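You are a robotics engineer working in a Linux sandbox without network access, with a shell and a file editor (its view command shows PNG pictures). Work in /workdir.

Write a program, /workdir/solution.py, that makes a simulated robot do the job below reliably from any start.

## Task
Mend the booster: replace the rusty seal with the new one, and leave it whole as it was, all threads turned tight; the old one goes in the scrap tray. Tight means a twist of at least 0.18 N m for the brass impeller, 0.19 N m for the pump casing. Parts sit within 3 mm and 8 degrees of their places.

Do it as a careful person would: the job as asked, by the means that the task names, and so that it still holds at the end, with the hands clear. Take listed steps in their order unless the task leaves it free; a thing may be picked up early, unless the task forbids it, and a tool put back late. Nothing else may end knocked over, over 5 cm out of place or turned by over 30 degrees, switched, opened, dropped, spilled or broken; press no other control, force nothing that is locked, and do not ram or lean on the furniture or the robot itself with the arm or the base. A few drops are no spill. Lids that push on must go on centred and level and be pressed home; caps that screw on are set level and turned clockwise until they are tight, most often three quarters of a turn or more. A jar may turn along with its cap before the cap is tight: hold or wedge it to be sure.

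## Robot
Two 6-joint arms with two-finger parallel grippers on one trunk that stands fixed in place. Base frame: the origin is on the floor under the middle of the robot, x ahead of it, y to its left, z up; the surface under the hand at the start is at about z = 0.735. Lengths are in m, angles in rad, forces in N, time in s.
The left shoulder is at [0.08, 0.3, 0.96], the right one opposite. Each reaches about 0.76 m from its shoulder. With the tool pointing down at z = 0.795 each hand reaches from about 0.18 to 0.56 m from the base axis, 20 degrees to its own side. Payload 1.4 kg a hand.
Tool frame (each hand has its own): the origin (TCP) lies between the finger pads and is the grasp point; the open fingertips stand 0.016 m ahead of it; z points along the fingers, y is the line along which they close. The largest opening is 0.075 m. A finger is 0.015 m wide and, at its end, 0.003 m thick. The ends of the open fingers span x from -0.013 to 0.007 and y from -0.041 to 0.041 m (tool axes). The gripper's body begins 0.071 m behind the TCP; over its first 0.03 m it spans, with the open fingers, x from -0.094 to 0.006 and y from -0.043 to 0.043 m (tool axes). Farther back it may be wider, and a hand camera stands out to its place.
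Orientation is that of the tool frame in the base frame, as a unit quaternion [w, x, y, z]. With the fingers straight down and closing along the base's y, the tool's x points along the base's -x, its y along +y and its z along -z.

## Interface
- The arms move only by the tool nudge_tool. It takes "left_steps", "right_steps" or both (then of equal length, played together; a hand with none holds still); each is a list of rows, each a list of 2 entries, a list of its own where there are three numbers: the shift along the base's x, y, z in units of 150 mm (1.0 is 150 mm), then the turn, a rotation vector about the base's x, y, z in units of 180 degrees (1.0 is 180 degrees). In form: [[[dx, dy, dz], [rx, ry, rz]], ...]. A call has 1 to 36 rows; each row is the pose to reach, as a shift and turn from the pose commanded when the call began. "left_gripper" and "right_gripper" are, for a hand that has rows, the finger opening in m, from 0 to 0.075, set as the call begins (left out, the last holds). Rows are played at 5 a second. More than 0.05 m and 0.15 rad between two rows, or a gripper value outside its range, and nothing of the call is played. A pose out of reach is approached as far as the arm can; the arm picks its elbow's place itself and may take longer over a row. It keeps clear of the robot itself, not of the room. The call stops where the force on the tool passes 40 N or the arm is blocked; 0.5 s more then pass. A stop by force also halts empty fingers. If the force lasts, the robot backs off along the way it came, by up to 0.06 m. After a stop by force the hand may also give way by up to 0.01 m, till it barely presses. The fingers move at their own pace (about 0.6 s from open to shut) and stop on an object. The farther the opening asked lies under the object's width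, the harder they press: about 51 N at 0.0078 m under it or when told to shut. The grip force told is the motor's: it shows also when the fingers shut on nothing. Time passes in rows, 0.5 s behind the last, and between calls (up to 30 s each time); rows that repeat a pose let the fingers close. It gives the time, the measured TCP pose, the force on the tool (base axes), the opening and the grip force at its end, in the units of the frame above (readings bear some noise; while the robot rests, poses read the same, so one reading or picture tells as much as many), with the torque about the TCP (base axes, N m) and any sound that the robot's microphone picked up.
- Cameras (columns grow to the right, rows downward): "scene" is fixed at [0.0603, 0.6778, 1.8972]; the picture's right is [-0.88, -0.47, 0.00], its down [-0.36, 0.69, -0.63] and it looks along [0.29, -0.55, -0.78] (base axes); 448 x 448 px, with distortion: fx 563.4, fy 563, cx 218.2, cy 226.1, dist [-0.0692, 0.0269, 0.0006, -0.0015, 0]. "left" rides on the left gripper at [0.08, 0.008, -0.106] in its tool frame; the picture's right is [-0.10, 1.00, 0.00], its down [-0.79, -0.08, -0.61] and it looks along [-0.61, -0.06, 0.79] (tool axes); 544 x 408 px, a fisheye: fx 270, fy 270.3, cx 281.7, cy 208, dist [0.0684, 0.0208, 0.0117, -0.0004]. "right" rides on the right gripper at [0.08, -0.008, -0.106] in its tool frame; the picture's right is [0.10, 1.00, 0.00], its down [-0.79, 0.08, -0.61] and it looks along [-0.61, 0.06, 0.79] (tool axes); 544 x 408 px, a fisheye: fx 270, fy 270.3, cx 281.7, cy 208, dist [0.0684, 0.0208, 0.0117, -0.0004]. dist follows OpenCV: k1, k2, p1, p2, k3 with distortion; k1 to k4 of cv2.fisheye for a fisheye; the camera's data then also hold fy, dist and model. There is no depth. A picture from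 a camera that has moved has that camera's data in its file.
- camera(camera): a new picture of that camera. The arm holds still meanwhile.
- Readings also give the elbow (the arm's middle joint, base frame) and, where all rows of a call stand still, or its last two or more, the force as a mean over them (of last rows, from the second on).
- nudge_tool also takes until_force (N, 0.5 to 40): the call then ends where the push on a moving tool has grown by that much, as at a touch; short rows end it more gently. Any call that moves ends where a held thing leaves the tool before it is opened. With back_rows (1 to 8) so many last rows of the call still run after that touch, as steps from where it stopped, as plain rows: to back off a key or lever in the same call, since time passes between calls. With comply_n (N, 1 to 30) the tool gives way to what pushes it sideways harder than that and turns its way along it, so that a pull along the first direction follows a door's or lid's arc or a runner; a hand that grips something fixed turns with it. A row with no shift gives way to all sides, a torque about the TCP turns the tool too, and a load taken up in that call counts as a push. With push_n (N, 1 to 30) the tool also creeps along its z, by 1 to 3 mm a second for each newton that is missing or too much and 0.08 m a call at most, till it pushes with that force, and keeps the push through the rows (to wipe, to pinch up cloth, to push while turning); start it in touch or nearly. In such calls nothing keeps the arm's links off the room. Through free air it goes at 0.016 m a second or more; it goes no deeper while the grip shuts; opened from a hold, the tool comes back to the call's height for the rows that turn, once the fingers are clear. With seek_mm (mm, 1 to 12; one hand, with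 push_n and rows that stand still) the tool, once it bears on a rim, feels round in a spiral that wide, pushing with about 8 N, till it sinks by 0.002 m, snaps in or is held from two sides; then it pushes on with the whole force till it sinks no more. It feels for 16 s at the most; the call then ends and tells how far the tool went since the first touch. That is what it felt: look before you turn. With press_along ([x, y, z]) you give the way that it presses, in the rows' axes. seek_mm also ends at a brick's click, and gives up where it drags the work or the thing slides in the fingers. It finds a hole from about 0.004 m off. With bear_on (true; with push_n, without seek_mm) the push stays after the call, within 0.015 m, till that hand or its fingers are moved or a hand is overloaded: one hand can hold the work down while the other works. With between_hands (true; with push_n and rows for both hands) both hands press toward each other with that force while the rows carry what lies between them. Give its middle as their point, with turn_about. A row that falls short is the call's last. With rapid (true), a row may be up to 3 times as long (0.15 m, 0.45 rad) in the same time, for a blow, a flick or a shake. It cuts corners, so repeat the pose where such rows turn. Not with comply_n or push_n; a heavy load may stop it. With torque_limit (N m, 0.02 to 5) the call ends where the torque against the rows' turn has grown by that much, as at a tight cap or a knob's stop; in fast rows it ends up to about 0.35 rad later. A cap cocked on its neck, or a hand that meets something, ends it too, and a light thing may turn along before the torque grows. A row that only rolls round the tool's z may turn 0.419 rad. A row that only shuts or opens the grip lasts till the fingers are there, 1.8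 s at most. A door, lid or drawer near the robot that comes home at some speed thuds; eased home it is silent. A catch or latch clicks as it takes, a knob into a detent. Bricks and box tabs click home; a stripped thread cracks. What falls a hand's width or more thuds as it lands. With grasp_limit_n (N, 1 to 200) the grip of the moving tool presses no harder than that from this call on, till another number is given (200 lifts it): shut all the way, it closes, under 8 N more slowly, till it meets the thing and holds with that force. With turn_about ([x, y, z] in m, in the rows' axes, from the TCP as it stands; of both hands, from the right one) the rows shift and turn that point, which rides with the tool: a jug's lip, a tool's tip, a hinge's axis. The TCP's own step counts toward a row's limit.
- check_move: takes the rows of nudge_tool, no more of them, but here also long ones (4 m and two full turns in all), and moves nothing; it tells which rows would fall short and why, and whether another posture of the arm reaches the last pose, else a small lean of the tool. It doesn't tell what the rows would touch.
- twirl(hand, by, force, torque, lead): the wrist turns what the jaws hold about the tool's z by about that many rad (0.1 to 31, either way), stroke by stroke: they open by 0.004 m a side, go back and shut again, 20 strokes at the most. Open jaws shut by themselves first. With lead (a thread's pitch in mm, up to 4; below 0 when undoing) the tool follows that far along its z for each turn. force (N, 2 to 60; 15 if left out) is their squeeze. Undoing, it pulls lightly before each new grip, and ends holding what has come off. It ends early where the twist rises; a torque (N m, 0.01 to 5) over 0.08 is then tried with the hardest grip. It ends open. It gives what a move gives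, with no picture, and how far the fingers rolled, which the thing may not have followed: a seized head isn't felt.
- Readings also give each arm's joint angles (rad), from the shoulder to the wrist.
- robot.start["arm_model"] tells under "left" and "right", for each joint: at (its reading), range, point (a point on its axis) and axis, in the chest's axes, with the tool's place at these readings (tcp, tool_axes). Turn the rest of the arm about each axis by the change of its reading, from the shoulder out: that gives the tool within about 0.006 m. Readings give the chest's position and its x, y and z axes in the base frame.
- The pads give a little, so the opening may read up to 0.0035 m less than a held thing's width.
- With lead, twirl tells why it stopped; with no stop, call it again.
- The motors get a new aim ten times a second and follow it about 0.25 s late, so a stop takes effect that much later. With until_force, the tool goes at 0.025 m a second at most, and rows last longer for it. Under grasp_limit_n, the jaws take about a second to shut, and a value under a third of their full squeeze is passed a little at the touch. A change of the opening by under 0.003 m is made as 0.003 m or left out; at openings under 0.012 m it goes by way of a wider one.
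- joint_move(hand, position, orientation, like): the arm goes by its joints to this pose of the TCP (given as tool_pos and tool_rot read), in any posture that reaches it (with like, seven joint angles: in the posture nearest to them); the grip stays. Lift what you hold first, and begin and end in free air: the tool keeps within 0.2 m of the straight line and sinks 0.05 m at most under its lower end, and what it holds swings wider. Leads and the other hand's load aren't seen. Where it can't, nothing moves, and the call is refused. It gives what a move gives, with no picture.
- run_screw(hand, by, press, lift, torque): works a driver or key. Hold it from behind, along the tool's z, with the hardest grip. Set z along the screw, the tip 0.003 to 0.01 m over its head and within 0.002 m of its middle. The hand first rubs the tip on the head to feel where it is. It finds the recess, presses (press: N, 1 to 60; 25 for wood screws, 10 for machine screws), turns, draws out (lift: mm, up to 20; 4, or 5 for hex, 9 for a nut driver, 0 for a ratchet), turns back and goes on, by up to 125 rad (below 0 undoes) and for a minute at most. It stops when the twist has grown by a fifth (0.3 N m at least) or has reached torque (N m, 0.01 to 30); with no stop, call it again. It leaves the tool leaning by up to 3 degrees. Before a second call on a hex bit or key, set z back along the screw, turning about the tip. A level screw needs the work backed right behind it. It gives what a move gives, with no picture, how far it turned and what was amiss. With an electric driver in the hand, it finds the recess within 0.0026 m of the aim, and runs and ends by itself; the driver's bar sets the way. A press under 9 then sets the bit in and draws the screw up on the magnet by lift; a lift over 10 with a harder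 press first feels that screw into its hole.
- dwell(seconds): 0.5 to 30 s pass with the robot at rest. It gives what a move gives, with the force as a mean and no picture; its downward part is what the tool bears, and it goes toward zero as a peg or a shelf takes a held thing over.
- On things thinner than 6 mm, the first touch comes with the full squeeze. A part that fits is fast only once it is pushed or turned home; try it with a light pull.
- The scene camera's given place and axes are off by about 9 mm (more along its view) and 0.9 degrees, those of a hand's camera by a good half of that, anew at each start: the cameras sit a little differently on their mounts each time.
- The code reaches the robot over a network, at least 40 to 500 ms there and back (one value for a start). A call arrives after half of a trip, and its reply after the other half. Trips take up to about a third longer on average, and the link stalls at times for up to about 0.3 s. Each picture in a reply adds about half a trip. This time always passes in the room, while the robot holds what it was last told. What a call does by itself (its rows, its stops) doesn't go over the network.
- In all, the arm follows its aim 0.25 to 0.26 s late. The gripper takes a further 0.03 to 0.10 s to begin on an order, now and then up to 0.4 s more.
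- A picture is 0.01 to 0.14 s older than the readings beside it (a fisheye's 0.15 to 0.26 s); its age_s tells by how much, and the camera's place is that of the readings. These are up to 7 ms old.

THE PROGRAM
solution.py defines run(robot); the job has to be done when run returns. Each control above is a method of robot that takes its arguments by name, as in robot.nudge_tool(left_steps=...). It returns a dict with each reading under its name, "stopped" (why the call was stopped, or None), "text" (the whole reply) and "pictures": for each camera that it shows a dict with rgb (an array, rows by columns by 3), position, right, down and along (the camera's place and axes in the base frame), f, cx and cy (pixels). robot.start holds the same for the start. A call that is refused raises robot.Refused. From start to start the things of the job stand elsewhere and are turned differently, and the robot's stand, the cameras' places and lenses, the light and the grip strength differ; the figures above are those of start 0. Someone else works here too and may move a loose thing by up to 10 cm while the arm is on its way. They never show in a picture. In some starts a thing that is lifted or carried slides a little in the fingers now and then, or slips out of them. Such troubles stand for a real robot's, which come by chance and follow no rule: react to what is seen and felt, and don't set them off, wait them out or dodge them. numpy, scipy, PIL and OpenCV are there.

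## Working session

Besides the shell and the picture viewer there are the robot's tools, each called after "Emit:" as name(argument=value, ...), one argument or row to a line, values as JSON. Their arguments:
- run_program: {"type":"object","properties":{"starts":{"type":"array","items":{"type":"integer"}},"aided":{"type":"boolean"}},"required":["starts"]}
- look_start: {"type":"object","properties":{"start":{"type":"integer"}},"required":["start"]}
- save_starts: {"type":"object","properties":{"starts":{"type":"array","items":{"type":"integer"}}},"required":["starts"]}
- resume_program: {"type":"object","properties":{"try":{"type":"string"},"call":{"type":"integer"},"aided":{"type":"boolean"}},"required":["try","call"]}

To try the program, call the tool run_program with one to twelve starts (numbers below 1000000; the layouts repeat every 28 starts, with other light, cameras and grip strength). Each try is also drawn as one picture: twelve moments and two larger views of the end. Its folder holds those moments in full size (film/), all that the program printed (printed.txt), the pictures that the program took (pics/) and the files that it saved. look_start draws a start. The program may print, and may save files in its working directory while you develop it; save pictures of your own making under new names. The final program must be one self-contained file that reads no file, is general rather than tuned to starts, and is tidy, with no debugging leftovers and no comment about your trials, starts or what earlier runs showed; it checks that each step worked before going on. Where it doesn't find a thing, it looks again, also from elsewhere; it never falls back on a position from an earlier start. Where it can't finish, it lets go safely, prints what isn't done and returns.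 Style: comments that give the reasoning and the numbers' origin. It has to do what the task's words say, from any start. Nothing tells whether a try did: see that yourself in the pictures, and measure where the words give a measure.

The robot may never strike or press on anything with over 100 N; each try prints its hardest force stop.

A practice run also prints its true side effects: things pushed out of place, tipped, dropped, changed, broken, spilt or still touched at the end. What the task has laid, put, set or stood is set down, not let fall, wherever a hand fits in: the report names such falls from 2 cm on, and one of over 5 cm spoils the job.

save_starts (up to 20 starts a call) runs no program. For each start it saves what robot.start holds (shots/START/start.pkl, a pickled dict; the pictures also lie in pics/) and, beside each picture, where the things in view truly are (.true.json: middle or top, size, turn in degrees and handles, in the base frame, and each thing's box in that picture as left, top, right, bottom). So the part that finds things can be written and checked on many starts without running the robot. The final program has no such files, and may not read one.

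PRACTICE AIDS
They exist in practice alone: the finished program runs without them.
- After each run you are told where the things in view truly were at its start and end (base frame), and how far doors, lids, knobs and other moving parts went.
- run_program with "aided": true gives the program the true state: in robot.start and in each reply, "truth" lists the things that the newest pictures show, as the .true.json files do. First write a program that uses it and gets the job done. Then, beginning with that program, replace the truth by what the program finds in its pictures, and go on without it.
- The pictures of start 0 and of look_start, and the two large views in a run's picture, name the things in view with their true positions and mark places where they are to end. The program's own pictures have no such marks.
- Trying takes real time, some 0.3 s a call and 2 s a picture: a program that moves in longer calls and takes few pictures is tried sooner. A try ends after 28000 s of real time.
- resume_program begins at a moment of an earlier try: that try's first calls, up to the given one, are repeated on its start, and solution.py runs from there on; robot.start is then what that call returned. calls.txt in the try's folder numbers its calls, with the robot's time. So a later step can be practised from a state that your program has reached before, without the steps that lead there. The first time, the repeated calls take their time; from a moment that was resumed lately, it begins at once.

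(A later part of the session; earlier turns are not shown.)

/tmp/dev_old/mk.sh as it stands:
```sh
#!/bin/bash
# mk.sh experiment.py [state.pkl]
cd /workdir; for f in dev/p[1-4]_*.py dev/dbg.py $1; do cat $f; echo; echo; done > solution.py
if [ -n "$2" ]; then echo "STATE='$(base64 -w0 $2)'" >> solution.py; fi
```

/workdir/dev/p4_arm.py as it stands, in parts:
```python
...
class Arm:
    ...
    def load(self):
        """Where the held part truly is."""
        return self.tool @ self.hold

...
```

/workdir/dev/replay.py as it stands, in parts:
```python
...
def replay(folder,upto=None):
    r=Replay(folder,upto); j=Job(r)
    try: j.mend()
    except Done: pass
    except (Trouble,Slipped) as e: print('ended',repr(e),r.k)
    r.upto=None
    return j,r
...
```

Emit:
run_program(
  starts=[6,7,8,9,10,11],
  aided=true,
)

```text
start 6: the program ran to its end; ended at 599 s after 264 calls; force stops 0; side effects: none; picture: runs/032_start6/film.png
truly, at the start (base frame, m): new seal middle [0.276, 0.113, 0.757], turned -8.0 degrees; brass impeller middle [0.382, -0.05, 0.866], turned -90.0 degrees; pump casing middle [0.382, -0.05, 0.876], turned -90.0 degrees; scrap tray top [0.452, -0.305, 0.751], turned -90.0 degrees; scrap tray middle [0.452, -0.305, 0.759], turned -90.0 degrees; booster pump body middle [0.389, -0.05, 0.808], turned -90.0 degrees; seal repair kit board middle [0.382, -0.05, 0.757], turned -90.0 degrees; seal repair leaflet middle [0.698, 0.02, 0.868], turned -81.0 degrees
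truly, at the end (base frame, m): new seal middle [0.276, 0.113, 0.757], turned -8.0 degrees; white diffuser middle [0.248, -0.294, 0.778], turned -165.0 degrees; brass impeller middle [0.382, -0.05, 0.866], turned -90.0 degrees; pump casing middle [0.263, -0.356, 0.783], turned -160.0 degrees; scrap tray top [0.452, -0.305, 0.751], turned -90.0 degrees; booster pump body middle [0.389, -0.05, 0.808], turned -90.0 degrees; seal repair kit board middle [0.382, -0.05, 0.757], turned -90.0 degrees; scrap tray middle [0.452, -0.305, 0.759], turned -90.0 degrees; seal repair leaflet middle [0.698, 0.02, 0.868], turned -81.0 degrees
Not done: no hand gets at the diffuser
 264  599.1 TRUTH casing [-119.0 -306.0 783.0] t0 y-160.0 | diffuser [-134.0 -244.0 778.0] t90 y-165.0 | impeller [0.0 0.0 866.0] t0 y-90.0 | rusty seal [0.0 0.0 849.0] t0 y-90.0 | new seal [-106.0 163.0 757.0] t0 y-8.0
91 DROP casing [-16.1 -45.1 900.2] row 2 of 21
103 FOUND casing [-154.3 -201.3 782.0] lean [99.5] [56.9] err [0.7 -1.3 -5.0] ttilt 90 tyaw 148.0 0.96 views 3
143 FOUND casing [-122.5 -304.4 792.9] lean [148.4] [-27.1] err [-3.5 1.6 9.9] ttilt 0 tyaw -160.0 0.85 views 3
158 DROP diffuser [-8.9 -21.9 891.2] row 1 of 13
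170 FOUND diffuser [239.8 12.9 763.0] lean [134.0] [-171.2] err [373.8 256.9 -15.0] ttilt 90 tyaw -165.0 0.91 views 3
170 TROUBLE no hand gets at the diffuser
182 FOUND diffuser [238.8 15.9 762.7] lean [139.1] [-170.8] err [372.8 259.9 -15.3] ttilt 90 tyaw -165.0 0.86 views 4
182 TROUBLE no hand gets at the diffuser
205 FOUND diffuser [247.7 12.5 755.6] lean [137.4] [-171.4] err [381.7 256.5 -22.4] ttilt 90 tyaw -165.0 0.84 views 7
205 TROUBLE no hand gets at the diffuser
226 TROUBLE the diffuser is nowhere to be seen
238 FOUND diffuser [242.1 15.3 759.8] lean [142.1] [-170.7] err [376.1 259.3 -18.2] ttilt 90 tyaw -165.0 0.84 views 4
238 TROUBLE no hand gets at the diffuser
252 FOUND diffuser [238.8 13.2 762.7] lean [143.5] [-170.5] err [372.8 257.2 -15.3] ttilt 90 tyaw -165.0 0.86 views 4
252 TROUBLE no hand gets at the diffuser
264 FOUND diffuser [-130.4 -249.5 773.1] lean [110.8] [14.8] err [3.6 -5.5 -4.9] ttilt 90 tyaw -165.0 0.84 views 4
calls 264 pics 74 t 599.1 cpu 191

start 7: the program ran to its end; ended at 691 s after 234 calls; force stops 0; side effects: bp casing on the floor; picture: runs/032_start7/film.png
truly, at the start (base frame, m): new seal middle [0.463, 0.154, 0.757], turned -101.0 degrees; white diffuser middle [0.432, 0.0, 0.863], turned -90.0 degrees; brass impeller middle [0.432, 0.0, 0.866], turned -90.0 degrees; pump casing middle [0.432, 0.0, 0.876], turned -90.0 degrees; scrap tray top [0.502, -0.255, 0.751], turned -90.0 degrees; scrap tray middle [0.502, -0.255, 0.759], turned -90.0 degrees; booster pump body middle [0.439, 0.0, 0.808], turned -90.0 degrees; seal repair kit board middle [0.432, 0.0, 0.757], turned -90.0 degrees
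truly, at the end (base frame, m): new seal middle [0.463, 0.154, 0.757], turned -101.0 degrees; white diffuser middle [0.432, 0.0, 0.863], turned -92.0 degrees; brass impeller middle [0.432, 0.0, 0.866], turned -90.0 degrees; scrap tray top [0.502, -0.255, 0.751], turned -90.0 degrees; scrap tray middle [0.502, -0.255, 0.759], turned -90.0 degrees; booster pump body middle [0.439, 0.0, 0.808], turned -90.0 degrees; seal repair kit board middle [0.432, 0.0, 0.757], turned -90.0 degrees
Not done: the casing is nowhere to be seen
 234  690.6 TRUTH casing [3.0 -199.0 36.0] t180 y-41.0 | diffuser [0.0 0.0 863.0] t0 y-92.0 | impeller [0.0 0.0 866.0] t0 y-90.0 | new seal [31.0 154.0 757.0] t0 y-101.0
83 DROP casing [-12.5 -21.6 899.0] row 1 of 20
108 TROUBLE the casing is nowhere to be seen
129 TROUBLE the casing is nowhere to be seen
150 TROUBLE the casing is nowhere to be seen
171 TROUBLE the casing is nowhere to be seen
192 TROUBLE the casing is nowhere to be seen
213 TROUBLE the casing is nowhere to be seen
234 TROUBLE the casing is nowhere to be seen
calls 234 pics 77 t 690.6 cpu 247

start 8: the program ran to its end; ended at 521 s after 233 calls; force stops 0; side effects: none; picture: runs/032_start8/film.png
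truly, at the start (base frame, m): new seal middle [0.27, 0.033, 0.757], turned -125.0 degrees; pump casing middle [0.332, -0.1, 0.876], turned -90.0 degrees; scrap tray top [0.402, -0.355, 0.751], turned -90.0 degrees; scrap tray middle [0.402, -0.355, 0.759], turned -90.0 degrees; booster pump body middle [0.339, -0.1, 0.808], turned -90.0 degrees; seal repair kit board middle [0.332, -0.1, 0.757], turned -90.0 degrees; seal repair leaflet middle [0.677, -0.123, 0.868], turned -80.0 degrees
truly, at the end (base frame, m): new seal middle [0.27, 0.033, 0.757], turned -125.0 degrees; white diffuser middle [0.185, -0.276, 0.777], turned -178.0 degrees; brass impeller middle [0.332, -0.1, 0.866], turned -90.0 degrees; pump casing middle [0.229, -0.347, 0.783], turned -122.0 degrees; rusty seal middle [0.332, -0.1, 0.849], turned -90.0 degrees; scrap tray top [0.402, -0.355, 0.751], turned -90.0 degrees; booster pump body middle [0.339, -0.1, 0.808], turned -90.0 degrees; seal repair kit board middle [0.332, -0.1, 0.757], turned -90.0 degrees; scrap tray middle [0.402, -0.355, 0.759], turned -90.0 degrees; seal repair leaflet middle [0.677, -0.123, 0.868], turned -80.0 degrees
Not done: no hand gets at the diffuser
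 233  521.0 TRUTH casing [-103.0 -247.0 783.0] t0 y-122.0 | diffuser [-147.0 -176.0 777.0] t90 y-178.0 | impeller [0.0 0.0 866.0] t0 y-90.0 | rusty seal [0.0 0.0 849.0] t0 y-90.0 | new seal [-62.0 133.0 757.0] t0 y-125.0
85 DROP casing [-3.1 -21.9 900.5] row 1 of 19
98 FOUND casing [-11.8 -234.5 784.5] lean [99.6] [71.3] err [2.2 -1.5 -2.5] ttilt 90 tyaw -14.0 0.94 views 3
154 DROP diffuser [-30.2 -50.6 892.9] row 7 of 26
167 FOUND diffuser [-146.7 -175.6 772.3] lean [89.9] [91.5] err [0.3 0.4 -4.7] ttilt 90 tyaw -178.0 1.02 views 3
167 TROUBLE no hand gets at the diffuser
179 FOUND diffuser [-148.0 -184.0 771.3] lean [92.7] [94.7] err [-1.0 -8.0 -5.7] ttilt 90 tyaw -178.0 0.99 views 3
179 TROUBLE no hand gets at the diffuser
189 FOUND diffuser [-147.9 -184.9 770.9] lean [93.1] [94.5] err [-0.9 -8.9 -6.1] ttilt 90 tyaw -178.0 0.99 views 3
189 TROUBLE no hand gets at the diffuser
201 FOUND diffuser [-144.4 -195.7 769.9] lean [98.9] [99.5] err [2.6 -19.7 -7.1] ttilt 90 tyaw -178.0 0.91 views 3
201 TROUBLE no hand gets at the diffuser
211 FOUND diffuser [-148.1 -184.7 771.1] lean [93.2] [95.3] err [-1.1 -8.7 -5.9] ttilt 90 tyaw -178.0 1.01 views 3
211 TROUBLE no hand gets at the diffuser
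223 FOUND diffuser [-148.7 -187.2 769.1] lean [94.4] [94.5] err [-1.7 -11.2 -7.9] ttilt 90 tyaw -178.0 1.00 views 3
223 TROUBLE no hand gets at the diffuser
233 FOUND diffuser [-148.5 -185.2 770.0] lean [93.4] [94.2] err [-1.5 -9.2 -7.0] ttilt 90 tyaw -178.0 0.99 views 3
calls 233 pics 57 t 521.0 cpu 125

start 9: the program ran to its end; ended at 1402 s after 711 calls; force stops 5, the hardest at 55 N; side effects: bp impeller is still touched; seal kit board is still touched; picture: runs/032_start9/film.png
truly, at the start (base frame, m): new seal middle [0.339, 0.241, 0.757], turned -37.0 degrees; pump casing middle [0.482, 0.05, 0.876], turned -90.0 degrees; scrap tray top [0.552, -0.205, 0.751], turned -90.0 degrees; scrap tray middle [0.552, -0.205, 0.759], turned -90.0 degrees; booster pump body middle [0.489, 0.05, 0.808], turned -90.0 degrees; seal repair kit board middle [0.482, 0.05, 0.757], turned -90.0 degrees; seal repair leaflet middle [0.787, 0.171, 0.868], turned -91.0 degrees
truly, at the end (base frame, m): new seal middle [0.494, 0.051, 0.849], turned -19.0 degrees; white diffuser middle [0.496, 0.268, 0.771], turned 121.0 degrees; brass impeller middle [0.583, 0.223, 0.815], turned 39.0 degrees; pump casing middle [0.402, 0.355, 0.783], turned 41.0 degrees; rusty seal middle [0.568, -0.199, 0.761], turned -156.0 degrees; scrap tray top [0.558, -0.205, 0.751], turned -91.0 degrees; booster pump body middle [0.502, 0.051, 0.808], turned -91.0 degrees; seal repair leaflet middle [0.787, 0.171, 0.868], turned -91.0 degrees; seal repair kit board middle [0.495, 0.052, 0.757], turned -91.0 degrees; scrap tray middle [0.558, -0.205, 0.759], turned -91.0 degrees
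Not done: the left arm was stopped on its way: stopped in row 5 (left hand): the force on the tool passed its limit at 53 N (the readings are from after the stop); the commanded pose is now the measured one
 711 1402.2 TRUTH casing [-93.0 303.0 783.0] t0 y41.0 | diffuser [1.0 216.0 771.0] t180 y121.0 | impeller [88.0 171.0 815.0] t99 y38.0 | rusty seal [73.0 -251.0 761.0] t0 y-156.0 | new seal [-1.0 -1.0 849.0] t0 y-19.0
88 DROP casing [-4.1 -2.4 896.6] row 0 of 20
98 FOUND casing ON PUMP 1.07 views 2
147 DROP diffuser [-2.8 46.3 889.6] row 2 of 15
157 FOUND diffuser [-21.1 145.3 777.6] lean [0.0] [0.0] err [0.9 0.3 6.6] ttilt 180 tyaw 100.0 1.10 views 2
265 TROUBLE the impeller hasn't come off
288 DROP impeller [-1.4 -3.1 891.7] row 0 of 13
299 FOUND impeller [-8.8 -10.0 865.2] lean [44.8] [-134.0] err [-6.8 -9.0 -19.8] ttilt 1 tyaw 15.0 1.18 views 2
347 DROP rusty seal [3.4 -23.4 888.7] row 1 of 13
357 FOUND rusty seal [8.0 -13.5 849.1] lean [14.0] [102.6] err [8.0 -13.5 0.1] ttilt 0 tyaw -90.0 1.11 views 2
371 DROP rusty seal [2.2 -20.6 895.1] row 0 of 15
381 FOUND rusty seal [-0.4 -21.8 854.6] lean [15.5] [99.0] err [-0.4 -21.8 5.6] ttilt 0 tyaw -90.0 0.98 views 2
424 DROP new seal [-43.3 59.6 892.6] row 7 of 12
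562 DROP impeller [31.5 36.3 887.3] row 5 of 9
578 FOUND impeller [52.1 99.0 756.7] lean [175.0] [-134.6] err [54.1 100.0 -128.3] ttilt 1 tyaw 15.0 0.87 views 4
587 FOUND impeller [59.7 97.4 742.9] lean [174.7] [-107.5] err [61.7 98.4 -142.1] ttilt 1 tyaw 15.0 0.87 views 3
596 FOUND impeller [57.6 97.2 746.4] lean [173.6] [-107.9] err [59.6 98.2 -138.6] ttilt 1 tyaw 15.0 0.88 views 3
calls 711 pics 148 t 1402.2 cpu 239

start 10: the program ran to its end; ended at 1731 s after 589 calls; force stops 0; side effects: none; picture: runs/032_start10/film.png
truly, at the start (base frame, m): new seal middle [0.299, 0.125, 0.757], turned 78.0 degrees; pump casing middle [0.432, -0.1, 0.876], turned -90.0 degrees; scrap tray top [0.502, -0.355, 0.751], turned -90.0 degrees; scrap tray middle [0.502, -0.355, 0.759], turned -90.0 degrees; booster pump body middle [0.439, -0.1, 0.808], turned -90.0 degrees; seal repair kit board middle [0.432, -0.1, 0.757], turned -90.0 degrees; seal repair leaflet middle [0.791, -0.187, 0.868], turned -88.0 degrees
truly, at the end (base frame, m): new seal middle [0.15, 0.067, 0.056], turned 62.0 degrees; white diffuser middle [0.37, -0.273, 0.778], turned 34.0 degrees; brass impeller middle [0.467, -0.214, 0.754], turned -123.0 degrees; pump casing middle [0.335, -0.398, 0.783], turned -52.0 degrees; rusty seal middle [0.508, -0.356, 0.761], turned -82.0 degrees; scrap tray top [0.502, -0.355, 0.751], turned -90.0 degrees; scrap tray middle [0.502, -0.355, 0.759], turned -90.0 degrees; booster pump body middle [0.439, -0.1, 0.808], turned -90.0 degrees; seal repair kit board middle [0.432, -0.1, 0.757], turned -90.0 degrees; seal repair leaflet middle [0.791, -0.187, 0.868], turned -88.0 degrees
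Not done: the new seal is nowhere to be seen
 589 1730.2 TRUTH casing [-97.0 -298.0 783.0] t0 y-52.0 | diffuser [-62.0 -173.0 778.0] t90 y34.0 | impeller [35.0 -114.0 754.0] t180 y-123.0 | rusty seal [76.0 -256.0 761.0] t0 y-82.0 | new seal [-282.0 167.0 56.0] t0 y62.0
83 DROP casing [-2.6 -1.3 895.0] row 0 of 20
93 FOUND casing ON PUMP 1.08 views 2
142 DROP diffuser [-13.6 -18.0 891.5] row 1 of 15
152 FOUND diffuser [-87.6 -68.1 770.4] lean [179.5] [-37.8] err [0.4 -0.1 -0.6] ttilt 180 tyaw -1.0 1.16 views 2
159 FOUND diffuser [-87.9 -68.3 771.2] lean [179.5] [-1.3] err [0.1 -0.3 0.2] ttilt 180 tyaw -1.0 1.16 views 2
166 FOUND diffuser [-87.4 -68.0 770.1] lean [179.6] [-4.6] err [0.6 0.0 -0.9] ttilt 180 tyaw -1.0 1.14 views 2
173 FOUND diffuser [-87.7 -68.1 770.7] lean [179.6] [-12.5] err [0.3 -0.1 -0.3] ttilt 180 tyaw -1.0 1.18 views 2
206 FOUND diffuser [-59.9 -173.8 775.6] lean [90.6] [-56.1] err [2.1 -0.8 -2.4] ttilt 90 tyaw 34.0 1.18 views 2
284 DROP impeller [5.5 -16.9 898.0] row 1 of 14
297 FOUND impeller [33.9 -115.9 753.5] lean [0.0] [0.0] err [9.9 1.1 -0.5] ttilt 180 tyaw 66.0 0.85 views 3
305 FOUND impeller [31.3 -116.2 744.8] lean [167.7] [-43.8] err [7.3 0.8 -9.2] ttilt 180 tyaw 66.0 1.00 views 2
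338 FOUND impeller [38.2 -111.2 748.2] lean [170.7] [111.8] err [3.2 2.8 -5.8] ttilt 180 tyaw -123.0 0.94 views 2
354 DROP rusty seal [6.1 -22.6 893.0] row 1 of 13
364 FOUND rusty seal [11.7 -16.7 851.3] lean [16.2] [145.4] err [2.7 0.3 -2.7] ttilt 16 tyaw -67.0 1.06 views 2
378 DROP rusty seal [11.4 -20.3 890.8] row 0 of 13
388 FOUND rusty seal [14.9 -10.3 857.5] lean [14.8] [64.2] err [-1.1 -0.3 1.5] ttilt 20 tyaw -66.0 1.01 views 2
calls 589 pics 150 t 1730.2 cpu 678

start 11: the program ran to its end; ended at 1996 s after 942 calls; force stops 0; side effects: bp impeller is still touched; picture: runs/032_start11/film.png
truly, at the start (base frame, m): new seal middle [0.293, 0.047, 0.757], turned -14.0 degrees; brass impeller middle [0.432, -0.05, 0.866], turned -90.0 degrees; pump casing middle [0.432, -0.05, 0.876], turned -90.0 degrees; scrap tray top [0.502, -0.305, 0.751], turned -90.0 degrees; scrap tray middle [0.502, -0.305, 0.759], turned -90.0 degrees; booster pump body middle [0.439, -0.05, 0.808], turned -90.0 degrees; seal repair kit board middle [0.432, -0.05, 0.757], turned -90.0 degrees
truly, at the end (base frame, m): new seal middle [0.432, -0.05, 0.849], turned -143.0 degrees; white diffuser middle [0.327, -0.159, 0.778], turned -123.0 degrees; brass impeller middle [0.427, -0.187, 0.767], turned -97.0 degrees; pump casing middle [0.349, -0.304, 0.787], turned -63.0 degrees; rusty seal middle [0.506, -0.307, 0.761], turned -137.0 degrees; scrap tray top [0.502, -0.305, 0.751], turned -90.0 degrees; booster pump body middle [0.439, -0.05, 0.808], turned -90.0 degrees; seal repair kit board middle [0.432, -0.05, 0.757], turned -90.0 degrees; scrap tray middle [0.502, -0.305, 0.759], turned -90.0 degrees; seal repair leaflet middle [0.827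, -0.062, 0.868], turned -89.0 degrees
Not done: the impeller doesn't stay as it is gripped
 942 1996.2 TRUTH casing [-83.0 -254.0 787.0] t90 y-63.0 | diffuser [-105.0 -109.0 778.0] t90 y-123.0 | impeller [-5.0 -137.0 767.0] t179 y-97.0 | rusty seal [74.0 -257.0 761.0] t0 y-137.0 | new seal [0.0 0.0 849.0] t0 y-143.0
80 DROP casing [-12.7 -21.2 900.4] row 1 of 20
92 FOUND casing [-125.6 -172.6 784.5] lean [92.6] [31.4] err [0.4 0.4 -2.5] ttilt 90 tyaw -58.0 1.08 views 3
131 FOUND casing [-80.6 -258.2 784.5] lean [96.8] [24.5] err [1.4 -1.2 -2.5] ttilt 90 tyaw -63.0 0.97 views 2
149 DROP diffuser [-28.0 -37.1 890.7] row 4 of 20
159 FOUND diffuser [-74.7 -92.4 771.1] lean [179.7] [74.5] err [0.3 -0.4 0.1] ttilt 180 tyaw 35.0 1.18 views 2
166 FOUND diffuser [-76.1 -93.2 773.4] lean [179.9] [-42.2] err [-1.1 -1.2 2.4] ttilt 180 tyaw 35.0 1.08 views 2
173 FOUND diffuser [-74.4 -91.8 769.8] lean [179.4] [-6.3] err [0.6 0.2 -1.2] ttilt 180 tyaw 35.0 1.08 views 2
206 FOUND diffuser [-105.1 -109.7 777.5] lean [89.1] [-33.4] err [-0.1 -0.7 -0.5] ttilt 90 tyaw -123.0 1.11 views 2
289 DROP impeller [26.4 -35.4 904.8] row 2 of 14
301 FOUND impeller [49.3 -66.8 754.5] lean [155.0] [82.7] err [7.3 2.2 -6.5] ttilt 159 tyaw 121.0 0.99 views 3
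335 FOUND impeller [-3.8 -126.4 744.5] lean [174.4] [-79.6] err [6.2 0.6 -9.5] ttilt 180 tyaw -60.0 1.03 views 2
350 DROP rusty seal [8.2 -23.3 893.0] row 1 of 13
360 FOUND rusty seal [7.1 -20.4 856.7] lean [15.4] [117.6] err [1.1 -0.4 1.7] ttilt 16 tyaw -93.0 0.97 views 2
373 DROP rusty seal [9.3 -24.1 892.2] row 0 of 23
394 FOUND rusty seal [28.9 -17.5 847.8] lean [64.7] [34.3] err [8.9 -6.5 -8.2] ttilt 68 tyaw -76.0 0.88 views 6
419 TROUBLE something is in the way under the rusty seal
calls 942 pics 180 t 1996.2 cpu 423
```

```bash
cd /workdir; awk '$1>=596' runs/032_start9/log.txt | grep -v "sight\|settle" | cut -c1-215 | tail -75
```

```text
 649 1278.4         look l [-69.3 195.7 961.2] y-10 sh 0.80/380 sur [-0.2 -2.0 2.7] [-0.4 -0.1 -0.5] pump [1.7 -0.3] [0.6]
 651 1283.4         look l [0.3 297.5 958.6] y6 sh 0.84/320 sur [-0.9 -0.4 -0.3] [0.1 -0.2 0.0] pump [1.7 -0.3] [0.6]
 651 1283.4       FOUND impeller [89.8 122.3 741.7] lean [175.3] [10.5] err [91.8 123.3 -143.3] ttilt 1 tyaw 15.0 0.89 views 3
 651 1283.4     == pick impeller
 651 1283.4       plan_pick left [-0.8 43.0]
 653 1288.8       look l [91.8 124.9 909.5] y-1 sh 0.93/100 sur [0.7 2.4 -2.0] [0.4 0.3 -0.0] pump [1.7 -0.3] [0.6]
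 653 1288.8       loose impeller NONE 
 653 1288.8     == find_part impeller
 656 1292.5         look l [-18.5 1.8 961.9] y-32 sh 0.92/331 sur [0.5 0.2 -0.4] [-0.1 -0.1 0.6] pump [1.7 -0.3] [0.6]
 658 1297.9         look l [-69.7 195.0 961.2] y-10 sh 0.80/382 sur [-0.5 -2.0 2.7] [-0.4 -0.2 -0.5] pump [1.7 -0.3] [0.6]
 660 1303.2         look l [0.3 297.4 962.2] y6 sh 0.84/324 sur [-0.9 -0.6 0.3] [0.0 -0.2 -0.0] pump [1.7 -0.3] [0.6]
 660 1303.2       FOUND impeller [86.8 121.2 744.2] lean [172.1] [-108.6] err [88.8 122.2 -140.8] ttilt 1 tyaw 15.0 0.89 views 3
 660 1303.2     == pick impeller
 660 1303.2       plan_pick left [-7.3 43.0]
 662 1308.6       look l [89.1 121.8 907.6] y-7 sh 0.93/128 sur [1.3 0.9 -3.3] [0.7 0.3 0.1] pump [1.7 -0.3] [0.6]
 662 1308.6       loose impeller NONE 
 662 1308.6     == find_part impeller
 665 1312.1         look l [-20.5 2.0 961.8] y-32 sh 0.92/331 sur [-0.2 1.4 0.2] [-0.3 0.0 0.4] pump [1.7 -0.3] [0.6]
 667 1317.7         look l [-68.9 194.7 962.5] y-10 sh 0.80/383 sur [-0.0 -2.0 2.9] [-0.3 -0.1 -0.3] pump [1.7 -0.3] [0.6]
 669 1322.8         look l [-1.8 297.5 960.5] y6 sh 0.83/328 sur [-1.1 0.1 0.2] [-0.1 -0.2 -0.1] pump [1.7 -0.3] [0.6]
 669 1322.8       FOUND impeller [88.1 122.9 744.2] lean [176.5] [-63.8] err [90.1 123.9 -140.8] ttilt 1 tyaw 15.0 0.88 views 3
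 669 1322.8     == pick impeller
 669 1322.8       plan_pick left [-7.6 20.0]
 671 1328.7       look l [85.8 125.6 907.2] y-7 sh 0.91/220 sur [-0.5 2.8 -1.8] [0.6 0.3 0.5] pump [1.7 -0.3] [0.6]
 671 1328.7       loose impeller [85.4 127.0 743.9] lean [178.1] [-140.5] err [87.4 128.0 -141.1] ttilt 1 tyaw 15.0 sh 0.65 c 1.00
 673 1330.8       look l [87.8 125.8 781.3] y-7 sh 0.85/134 sur [1.4 0.4 -0.7] [-0.0 -0.0 0.2] pump [1.7 -0.3] [0.6]
 673 1330.8       loose impeller [81.4 129.1 754.2] lean [177.1] [57.7] err [83.4 130.1 -130.8] ttilt 1 tyaw 15.0 sh 0.68 c 0.98
 673 1330.8     == pick impeller
 673 1330.8       plan_pick left [-9.8 43.0]
 676 1335.6       look l [80.7 127.0 901.7] y-10 sh 0.90/165 sur [-0.1 -2.5 0.3] [0.4 0.0 -0.2] pump [1.7 -0.3] [0.6]
 676 1335.6       loose impeller NONE 
 676 1335.6     == find_part impeller
 679 1339.2         look l [-18.7 -0.4 962.3] y-33 sh 0.93/328 sur [-0.3 0.2 -1.2] [-0.4 -0.0 -0.1] pump [1.7 -0.3] [0.6]
 681 1344.7         look l [-68.6 196.9 961.5] y-10 sh 0.80/381 sur [0.7 -0.9 3.2] [-0.5 -0.1 -0.3] pump [1.7 -0.3] [0.6]
 683 1349.4         look l [-1.1 298.3 960.5] y6 sh 0.84/323 sur [-0.7 -0.1 0.3] [-0.0 -0.2 0.0] pump [1.7 -0.3] [0.6]
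 683 1349.4       FOUND impeller [87.5 125.1 745.1] lean [179.2] [116.6] err [89.5 126.1 -139.9] ttilt 1 tyaw 15.0 0.88 views 3
 683 1349.4     == pick impeller
 683 1349.4       plan_pick left [4.1 27.0]
 685 1355.3       look l [86.8 126.4 907.0] y4 sh 0.94/159 sur [0.1 1.7 -2.6] [0.4 0.4 0.1] pump [1.7 -0.3] [0.6]
 685 1355.3       loose impeller [85.7 126.4 746.4] lean [174.8] [-71.6] err [87.7 127.4 -138.6] ttilt 1 tyaw 15.0 sh 0.54 c 1.00
 687 1357.2       look l [86.6 128.0 780.9] y4 sh 0.93/114 sur [0.4 1.4 0.1] [0.1 -0.1 0.3] pump [1.7 -0.3] [0.6]
 687 1357.2       loose impeller [81.8 128.8 753.9] lean [178.0] [35.1] err [83.8 129.8 -131.1] ttilt 1 tyaw 15.0 sh 0.72 c 0.99
 694 1368.2       lower True to 766.0 lag [3.5] [2.1 -0.5 25.5] [-0.9 -0.5 16.3] [-0.2 -0.2 9.5] [-0.8 0.1 2.5] [0.5 -0.5 0.2]
 695 1370.4           grip True w 0.0507 pads-place [1.1 0.1 -0.2]
 696 1372.8       free True [9.1]
 696 1372.8 TROUBLE the impeller doesn't stay as it is gripped
 696 1372.8 TRUTH casing [-100.0 301.0 783.0] t0 y42.0 | diffuser [3.0 219.0 771.0] t180 y123.0 | impeller [-2.0 -1.0 885.0] t1 y15.0 | rusty seal [0.0 0.0 849.0] t0 y-90.0 | new seal [-143.0 191.0 757.0] t0 y-37.0
 696 1372.8 == withdraw impeller
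 699 1377.9   look l [71.7 129.5 897.4] y3 sh 0.91/191 sur [-0.2 -0.0 -0.4] [-0.2 0.1 -0.4] pump [1.7 -0.3] [0.6] | LOAD [72.3 129.6 896.6] [-1.6 0.4] sh 0.62 c 0.90 hold [-2.2 0.1 8.0] err [74.2 130.6 4.6] ttilt 1 
 699 1377.9   spot [100.0 160.0 760.5] [90.0 -39.0]
 699 1377.9   == put_down left   
 701 1386.2       STOP stopped in row 31 (left hand): the force on the tool passed its limit at 43 N (the readings are from after the
 701 1386.2 TROUBLE the left arm was stopped on its way: stopped in row 31 (left hand): the force on the tool passed its limit at 43 N (the readings are from after the stop); the commanded pose is now the measured o
 701 1386.2 TRUTH casing [-100.0 301.0 783.0] t0 y42.0 | diffuser [1.0 218.0 771.0] t180 y123.0 | impeller [80.0 158.0 783.0] t120 y73.0 | rusty seal [79.0 -249.0 761.0] t0 y-154.0 | new seal [0.0 0.0 849.0] t0 y-17
 701 1386.2 == withdraw impeller
 703 1388.6     STOP stopped in row 4 (left hand): the force on the tool passed its limit at 40 N (the readings are from after the 
 703 1388.6 TROUBLE the left arm was stopped on its way: stopped in row 4 (left hand): the force on the tool passed its limit at 40 N (the readings are from after the stop); the commanded pose is now the measured on
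 703 1388.6 TRUTH casing [-100.0 301.0 783.0] t0 y42.0 | diffuser [1.0 218.0 771.0] t180 y123.0 | impeller [90.0 158.0 777.0] t121 y70.0 | rusty seal [79.0 -249.0 761.0] t0 y-154.0 | new seal [0.0 0.0 849.0] t0 y-17
 703 1388.6 == withdraw impeller
 706 1393.9   look l [6.0 155.9 622.2] y90 sh 0.00/0 sur [0.0 0.0 0.0] [0.0 0.0 0.0] pump [1.7 -0.3] [0.6] | LOAD [11.6 157.4 637.1] [-9.4 -52.6] sh 0.51 c 0.53 hold [8.8 0.8 -4.8] err [-101.5 -11.1 -258.5] ttilt 12
 706 1393.9   spot [100.0 160.0 760.5] [90.0 -39.0]
 706 1393.9   == put_down left   
 707 1396.7       STOP stopped in row 8 (left hand): the force on the tool passed its limit at 55 N (the readings are from after the 
 707 1396.7 TROUBLE the left arm was stopped on its way: stopped in row 8 (left hand): the force on the tool passed its limit at 55 N (the readings are from after the stop); the commanded pose is now the measured on
 707 1396.7 TRUTH casing [-97.0 302.0 783.0] t0 y41.0 | diffuser [-2.0 216.0 771.0] t180 y122.0 | impeller [78.0 161.0 795.0] t112 y68.0 | rusty seal [76.0 -250.0 761.0] t0 y-155.0 | new seal [-1.0 -1.0 849.0] t0 y-
 707 1396.7 == withdraw impeller
 709 1399.5     STOP stopped in row 5 (left hand): the force on the tool passed its limit at 50 N (the readings are from after the 
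 709 1399.5 TROUBLE the left arm was stopped on its way: stopped in row 5 (left hand): the force on the tool passed its limit at 50 N (the readings are from after the stop); the commanded pose is now the measured on
 709 1399.5 TRUTH casing [-93.0 303.0 783.0] t0 y41.0 | diffuser [1.0 216.0 771.0] t180 y121.0 | impeller [81.0 163.0 802.0] t107 y55.0 | rusty seal [74.0 -250.0 761.0] t0 y-156.0 | new seal [0.0 0.0 849.0] t0 y-18.
 709 1399.5 == withdraw impeller
 711 1402.2     STOP stopped in row 5 (left hand): the force on the tool passed its limit at 53 N (the readings are from after the 
 711 1402.2 TROUBLE the left arm was stopped on its way: stopped in row 5 (left hand): the force on the tool passed its limit at 53 N (the readings are from after the stop); the commanded pose is now the measured on
 711 1402.2 TRUTH casing [-93.0 303.0 783.0] t0 y41.0 | diffuser [1.0 216.0 771.0] t180 y121.0 | impeller [88.0 171.0 815.0] t99 y38.0 | rusty seal [73.0 -251.0 761.0] t0 y-156.0 | new seal [-1.0 -1.0 849.0] t0 y-19
 711 1402.2 TRUTH casing [-93.0 303.0 783.0] t0 y41.0 | diffuser [1.0 216.0 771.0] t180 y121.0 | impeller [88.0 171.0 815.0] t99 y38.0 | rusty seal [73.0 -251.0 761.0] t0 y-156.0 | new seal [-1.0 -1.0 849.0] t0 y-19
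 711 1402.2 END
```

```bash
cd /workdir; cat > /tmp/b1.py <<'E'
exec(open('dev/env.py').read()); exec(open('dev/replay.py').read())
R=pickle.load(open('runs/032_start9/replies.pkl','rb'))
print(R[0]['arm_model']['left'])
for k in range(696,712):
    r=R[k]
    if 'left_tool_pos' in r: print(k,r['left_tool_pos'],r['left_tool_rot'],r['left_joint angles'],r['left_force'],r['left_elbow'],(r['stopped'] or '')[:30])
print(R[701]['text'][:1500])
E
python /tmp/b1.py | cut -c1-900; grep -n "^70[01]\|^ *70[01]" runs/032_start9/calls.txt | cut -c1-300
```

```text
{'at': [0.00419, 0.4667, 0.0, 1.63049, 1.04109, 1.57359, -0.00419], 'range': [[-2.58309, 3.01942], [-1.53589, 2.05949], [0.0, 0.0], [0.03491, 3.05433], [-1.53589, 1.53589], [0.03491, 3.10669], [-2.05949, 2.05949]], 'point': [[0.06, 0.3, -0.0409], [0.08, 0.2999, 0.0], [0.08, 0.2999, 0.0], [0.1988, 0.2994, 0.2358], [0.4407, 0.2984, 0.1646], [0.4805, 0.2983, 0.0907], [0.4411, 0.2985, 0.0553]], 'axis': [[0.0, 0.0, -1.0], [0.0041, 1.0, 0.0], [0.0, 0.0, 0.0], [0.0041, 1.0, 0.0], [0.0041, 1.0, 0.0], [1.0, -0.0041, 0.0034], [-0.0034, -0.0028, 1.0]], 'slides': [False, False, False, False, False, False, False], 'tcp': [0.3976, 0.2992, -0.0759], 'tool_axes': [[-1.0, 0.0084, -0.0034], [0.0084, 1.0, 0.0028], [0.0034, 0.0028, -1.0]]}
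696 [0.5553, 0.1724, 0.7786] [0.248, -0.03, 0.968, 0.02] [0.288, 0.853, 0.0, 1.461, 0.358, 1.761, 0.305] [0.9, 0.0, -2.1] [0.27, 0.2378, 1.133] 
697 [0.5537, 0.172, 0.7778] [0.246, -0.031, 0.969, 0.02] [0.29, 0.855, 0.0, 1.461, 0.361, 1.759, 0.307] [0.6, 0.9, -0.6] [0.2701, 0.2371, 1.133] 
698 [0.5492, 0.1731, 0.9071] [0.236, -0.029, 0.971, 0.022] [0.29, 0.693, 0.0, 1.203, 0.801, 1.758, 0.307] [-1.5, 0.4, -2.5] [0.241, 0.2461, 1.163] 
700 [0.5487, 0.1735, 0.9157] [0.234, -0.03, 0.971, 0.023] [0.288, 0.691, 0.0, 1.171, 0.84, 1.758, 0.307] [0.6, -0.2, -2.0] [0.2402, 0.2461, 1.164] 
701 [0.5616, 0.2118, 0.7796] [0.295, 0.656, -0.651, 0.242] [-0.117, 1.47, 0.0, 0.532, 1.347, 0.81, 1.377] [-7.4, -0.5, 1.0] [0.3411, 0.3331, 0.9868] stopped in row 31 (left hand):
702 [0.5605, 0.2115, 0.7766] [0.296, 0.66, -0.65, 0.233] [-0.113, 1.475, 0.0, 0.525, 1.356, 0.824, 1.388] [-8.5, -0.7, 2.4] [0.341, 0.332, 0.985] 
703 [0.5824, 0.2139, 0.7843] [-0.265, -0.653, 0.658, -0.265] [-0.115, 1.548, 0.0, 0.337, 1.37, 0.81, 1.401] [-3.6, -0.9, 0.4] [0.3419, 0.3329, 0.966] stopped in row 4 (left hand): 
704 [0.5812, 0.2142, 0.7809] [-0.267, -0.655, 0.657, -0.261] [-0.117, 1.55, 0.0, 0.344, 1.37, 0.815, 1.401] [-3.8, -1.0, 0.3] [0.3419, 0.3332, 0.9649] 
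705 [0.5942, 0.2169, 0.8947] [-0.204, -0.638, 0.68, -0.296] [-0.115, 1.274, 0.0, 0.433, 1.403, 0.836, 1.403] [-3.8, -0.9, -0.6] [0.3309, 0.331, 1.037] 
707 [0.5679, 0.2168, 0.7912] [0.324, 0.641, -0.627, 0.3] [-0.147, 1.524, 0.0, 0.457, 1.384, 0.674, 1.337] [3.5, 1.7, 3.5] [0.3411, 0.3411, 0.9719] stopped in row 8 (left hand): 
708 [0.5621, 0.2156, 0.787] [0.328, 0.645, -0.63, 0.28] [-0.141, 1.517, 0.0, 0.475, 1.401, 0.705, 1.337] [-6.1, -1.6, 1.9] [0.3411, 0.34, 0.974] 
709 [0.573, 0.2191, 0.7968] [0.339, 0.626, -0.611, 0.346] [-0.162, 1.553, 0.0, 0.436, 1.372, 0.574, 1.312] [2.2, -0.4, 1.5] [0.3401, 0.3461, 0.9641] stopped in row 5 (left hand): 
710 [0.5713, 0.2187, 0.7958] [0.34, 0.626, -0.612, 0.343] [-0.162, 1.55, 0.0, 0.445, 1.374, 0.579, 1.307] [-2.7, -0.5, 1.2] [0.3401, 0.346, 0.9651] 
711 [0.5824, 0.2272, 0.8001] [0.369, 0.616, -0.565, 0.407] [-0.188, 1.676, 0.0, 0.272, 1.414, 0.419, 1.325] [-0.8, -0.4, 0.2] [0.3381, 0.3529, 0.9332] stopped in row 5 (left hand): 
t: 1386.2
left_tool_pos: [0.5616, 0.2118, 0.7796]
left_tool_rot: [0.295, 0.656, -0.651, 0.242]
left_force: [-7.4, -0.5, 1.0]
left_ft_torque: [-0.02, -0.06, -0.05]
left_width: 0.0496
left_finger_force: 45.9
left_joint angles: [-0.117, 1.47, 0.0, 0.532, 1.347, 0.81, 1.377]
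left_elbow: [0.3411, 0.3331, 0.9868]
right_tool_pos: [0.3345, -0.3534, 0.9883]
right_tool_rot: [0.102, 0.045, 0.994, -0.004]
right_force: [0.2, 0.4, -0.7]
right_ft_torque: [-0.01, 0.0, 0.0]
right_width: 0.0398
right_finger_force: 0.1
right_joint angles: [-0.19, 0.007, 0.0, 1.77, 1.162, 1.55, -0.096]
right_elbow: [0.0811, -0.304, 1.224]
left joints allow a turn about the tool's z of: [0.0, -0.524]
chest position: [0.0, 0.0002, 0.9601]
chest axes: [[1.0, 0.0, 0.0], [0.0, 1.0, 0.0], [0.0, 0.0, 1.0]]
stops so far: 1, the hardest at 43 N
stopped in row 31 (left hand): the force on the tool passed its limit at 43 N (the readings are from after the stop); the commanded pose is now the measured one
700:700 1379.3 s nudge_tool
701:701 1386.2 s nudge_tool
```

View /workdir/runs/032_start9/film.png

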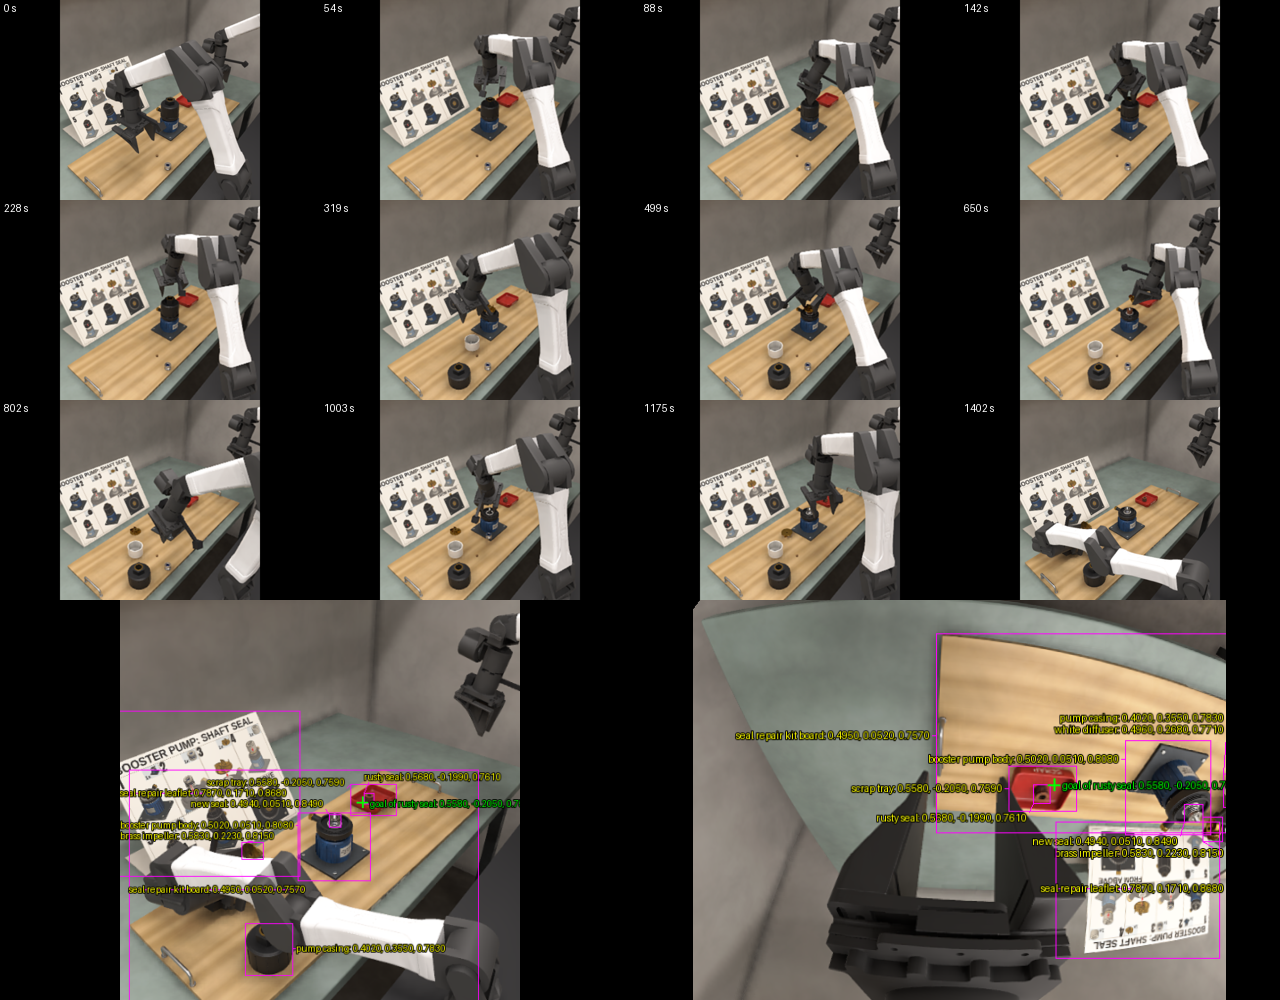

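```bash
cd /workdir; ls; ls dev; wc -l dev/p*.py; cat dev/mk.sh; cat /tmp/ed.py
```

```text
dev
pics
runs
shots
solution.py
start0
ba.py
base0.py
dbg.py
dbg_old.txt
env.py
kin.py
mk.sh
old
p1_core.py
p2_models.py
p3_parts.py
p4_arm.py
p5_job.py
replay.py
sab.py
undist.py
util.py
x.sh
  257 dev/p1_core.py
  182 dev/p2_models.py
  247 dev/p3_parts.py
  263 dev/p4_arm.py
  902 dev/p5_job.py
 1851 total
#!/bin/bash
cd /workdir; for f in dev/p[1-5]_*.py dev/dbg.py $1; do cat $f; echo; echo; done > solution.py
def sub(f,a,b):
    f='/workdir/dev/'+f; s=open(f).read(); assert s.count(a)==1,(f,a,s.count(a)); open(f,'w').write(s.replace(a,b))
```

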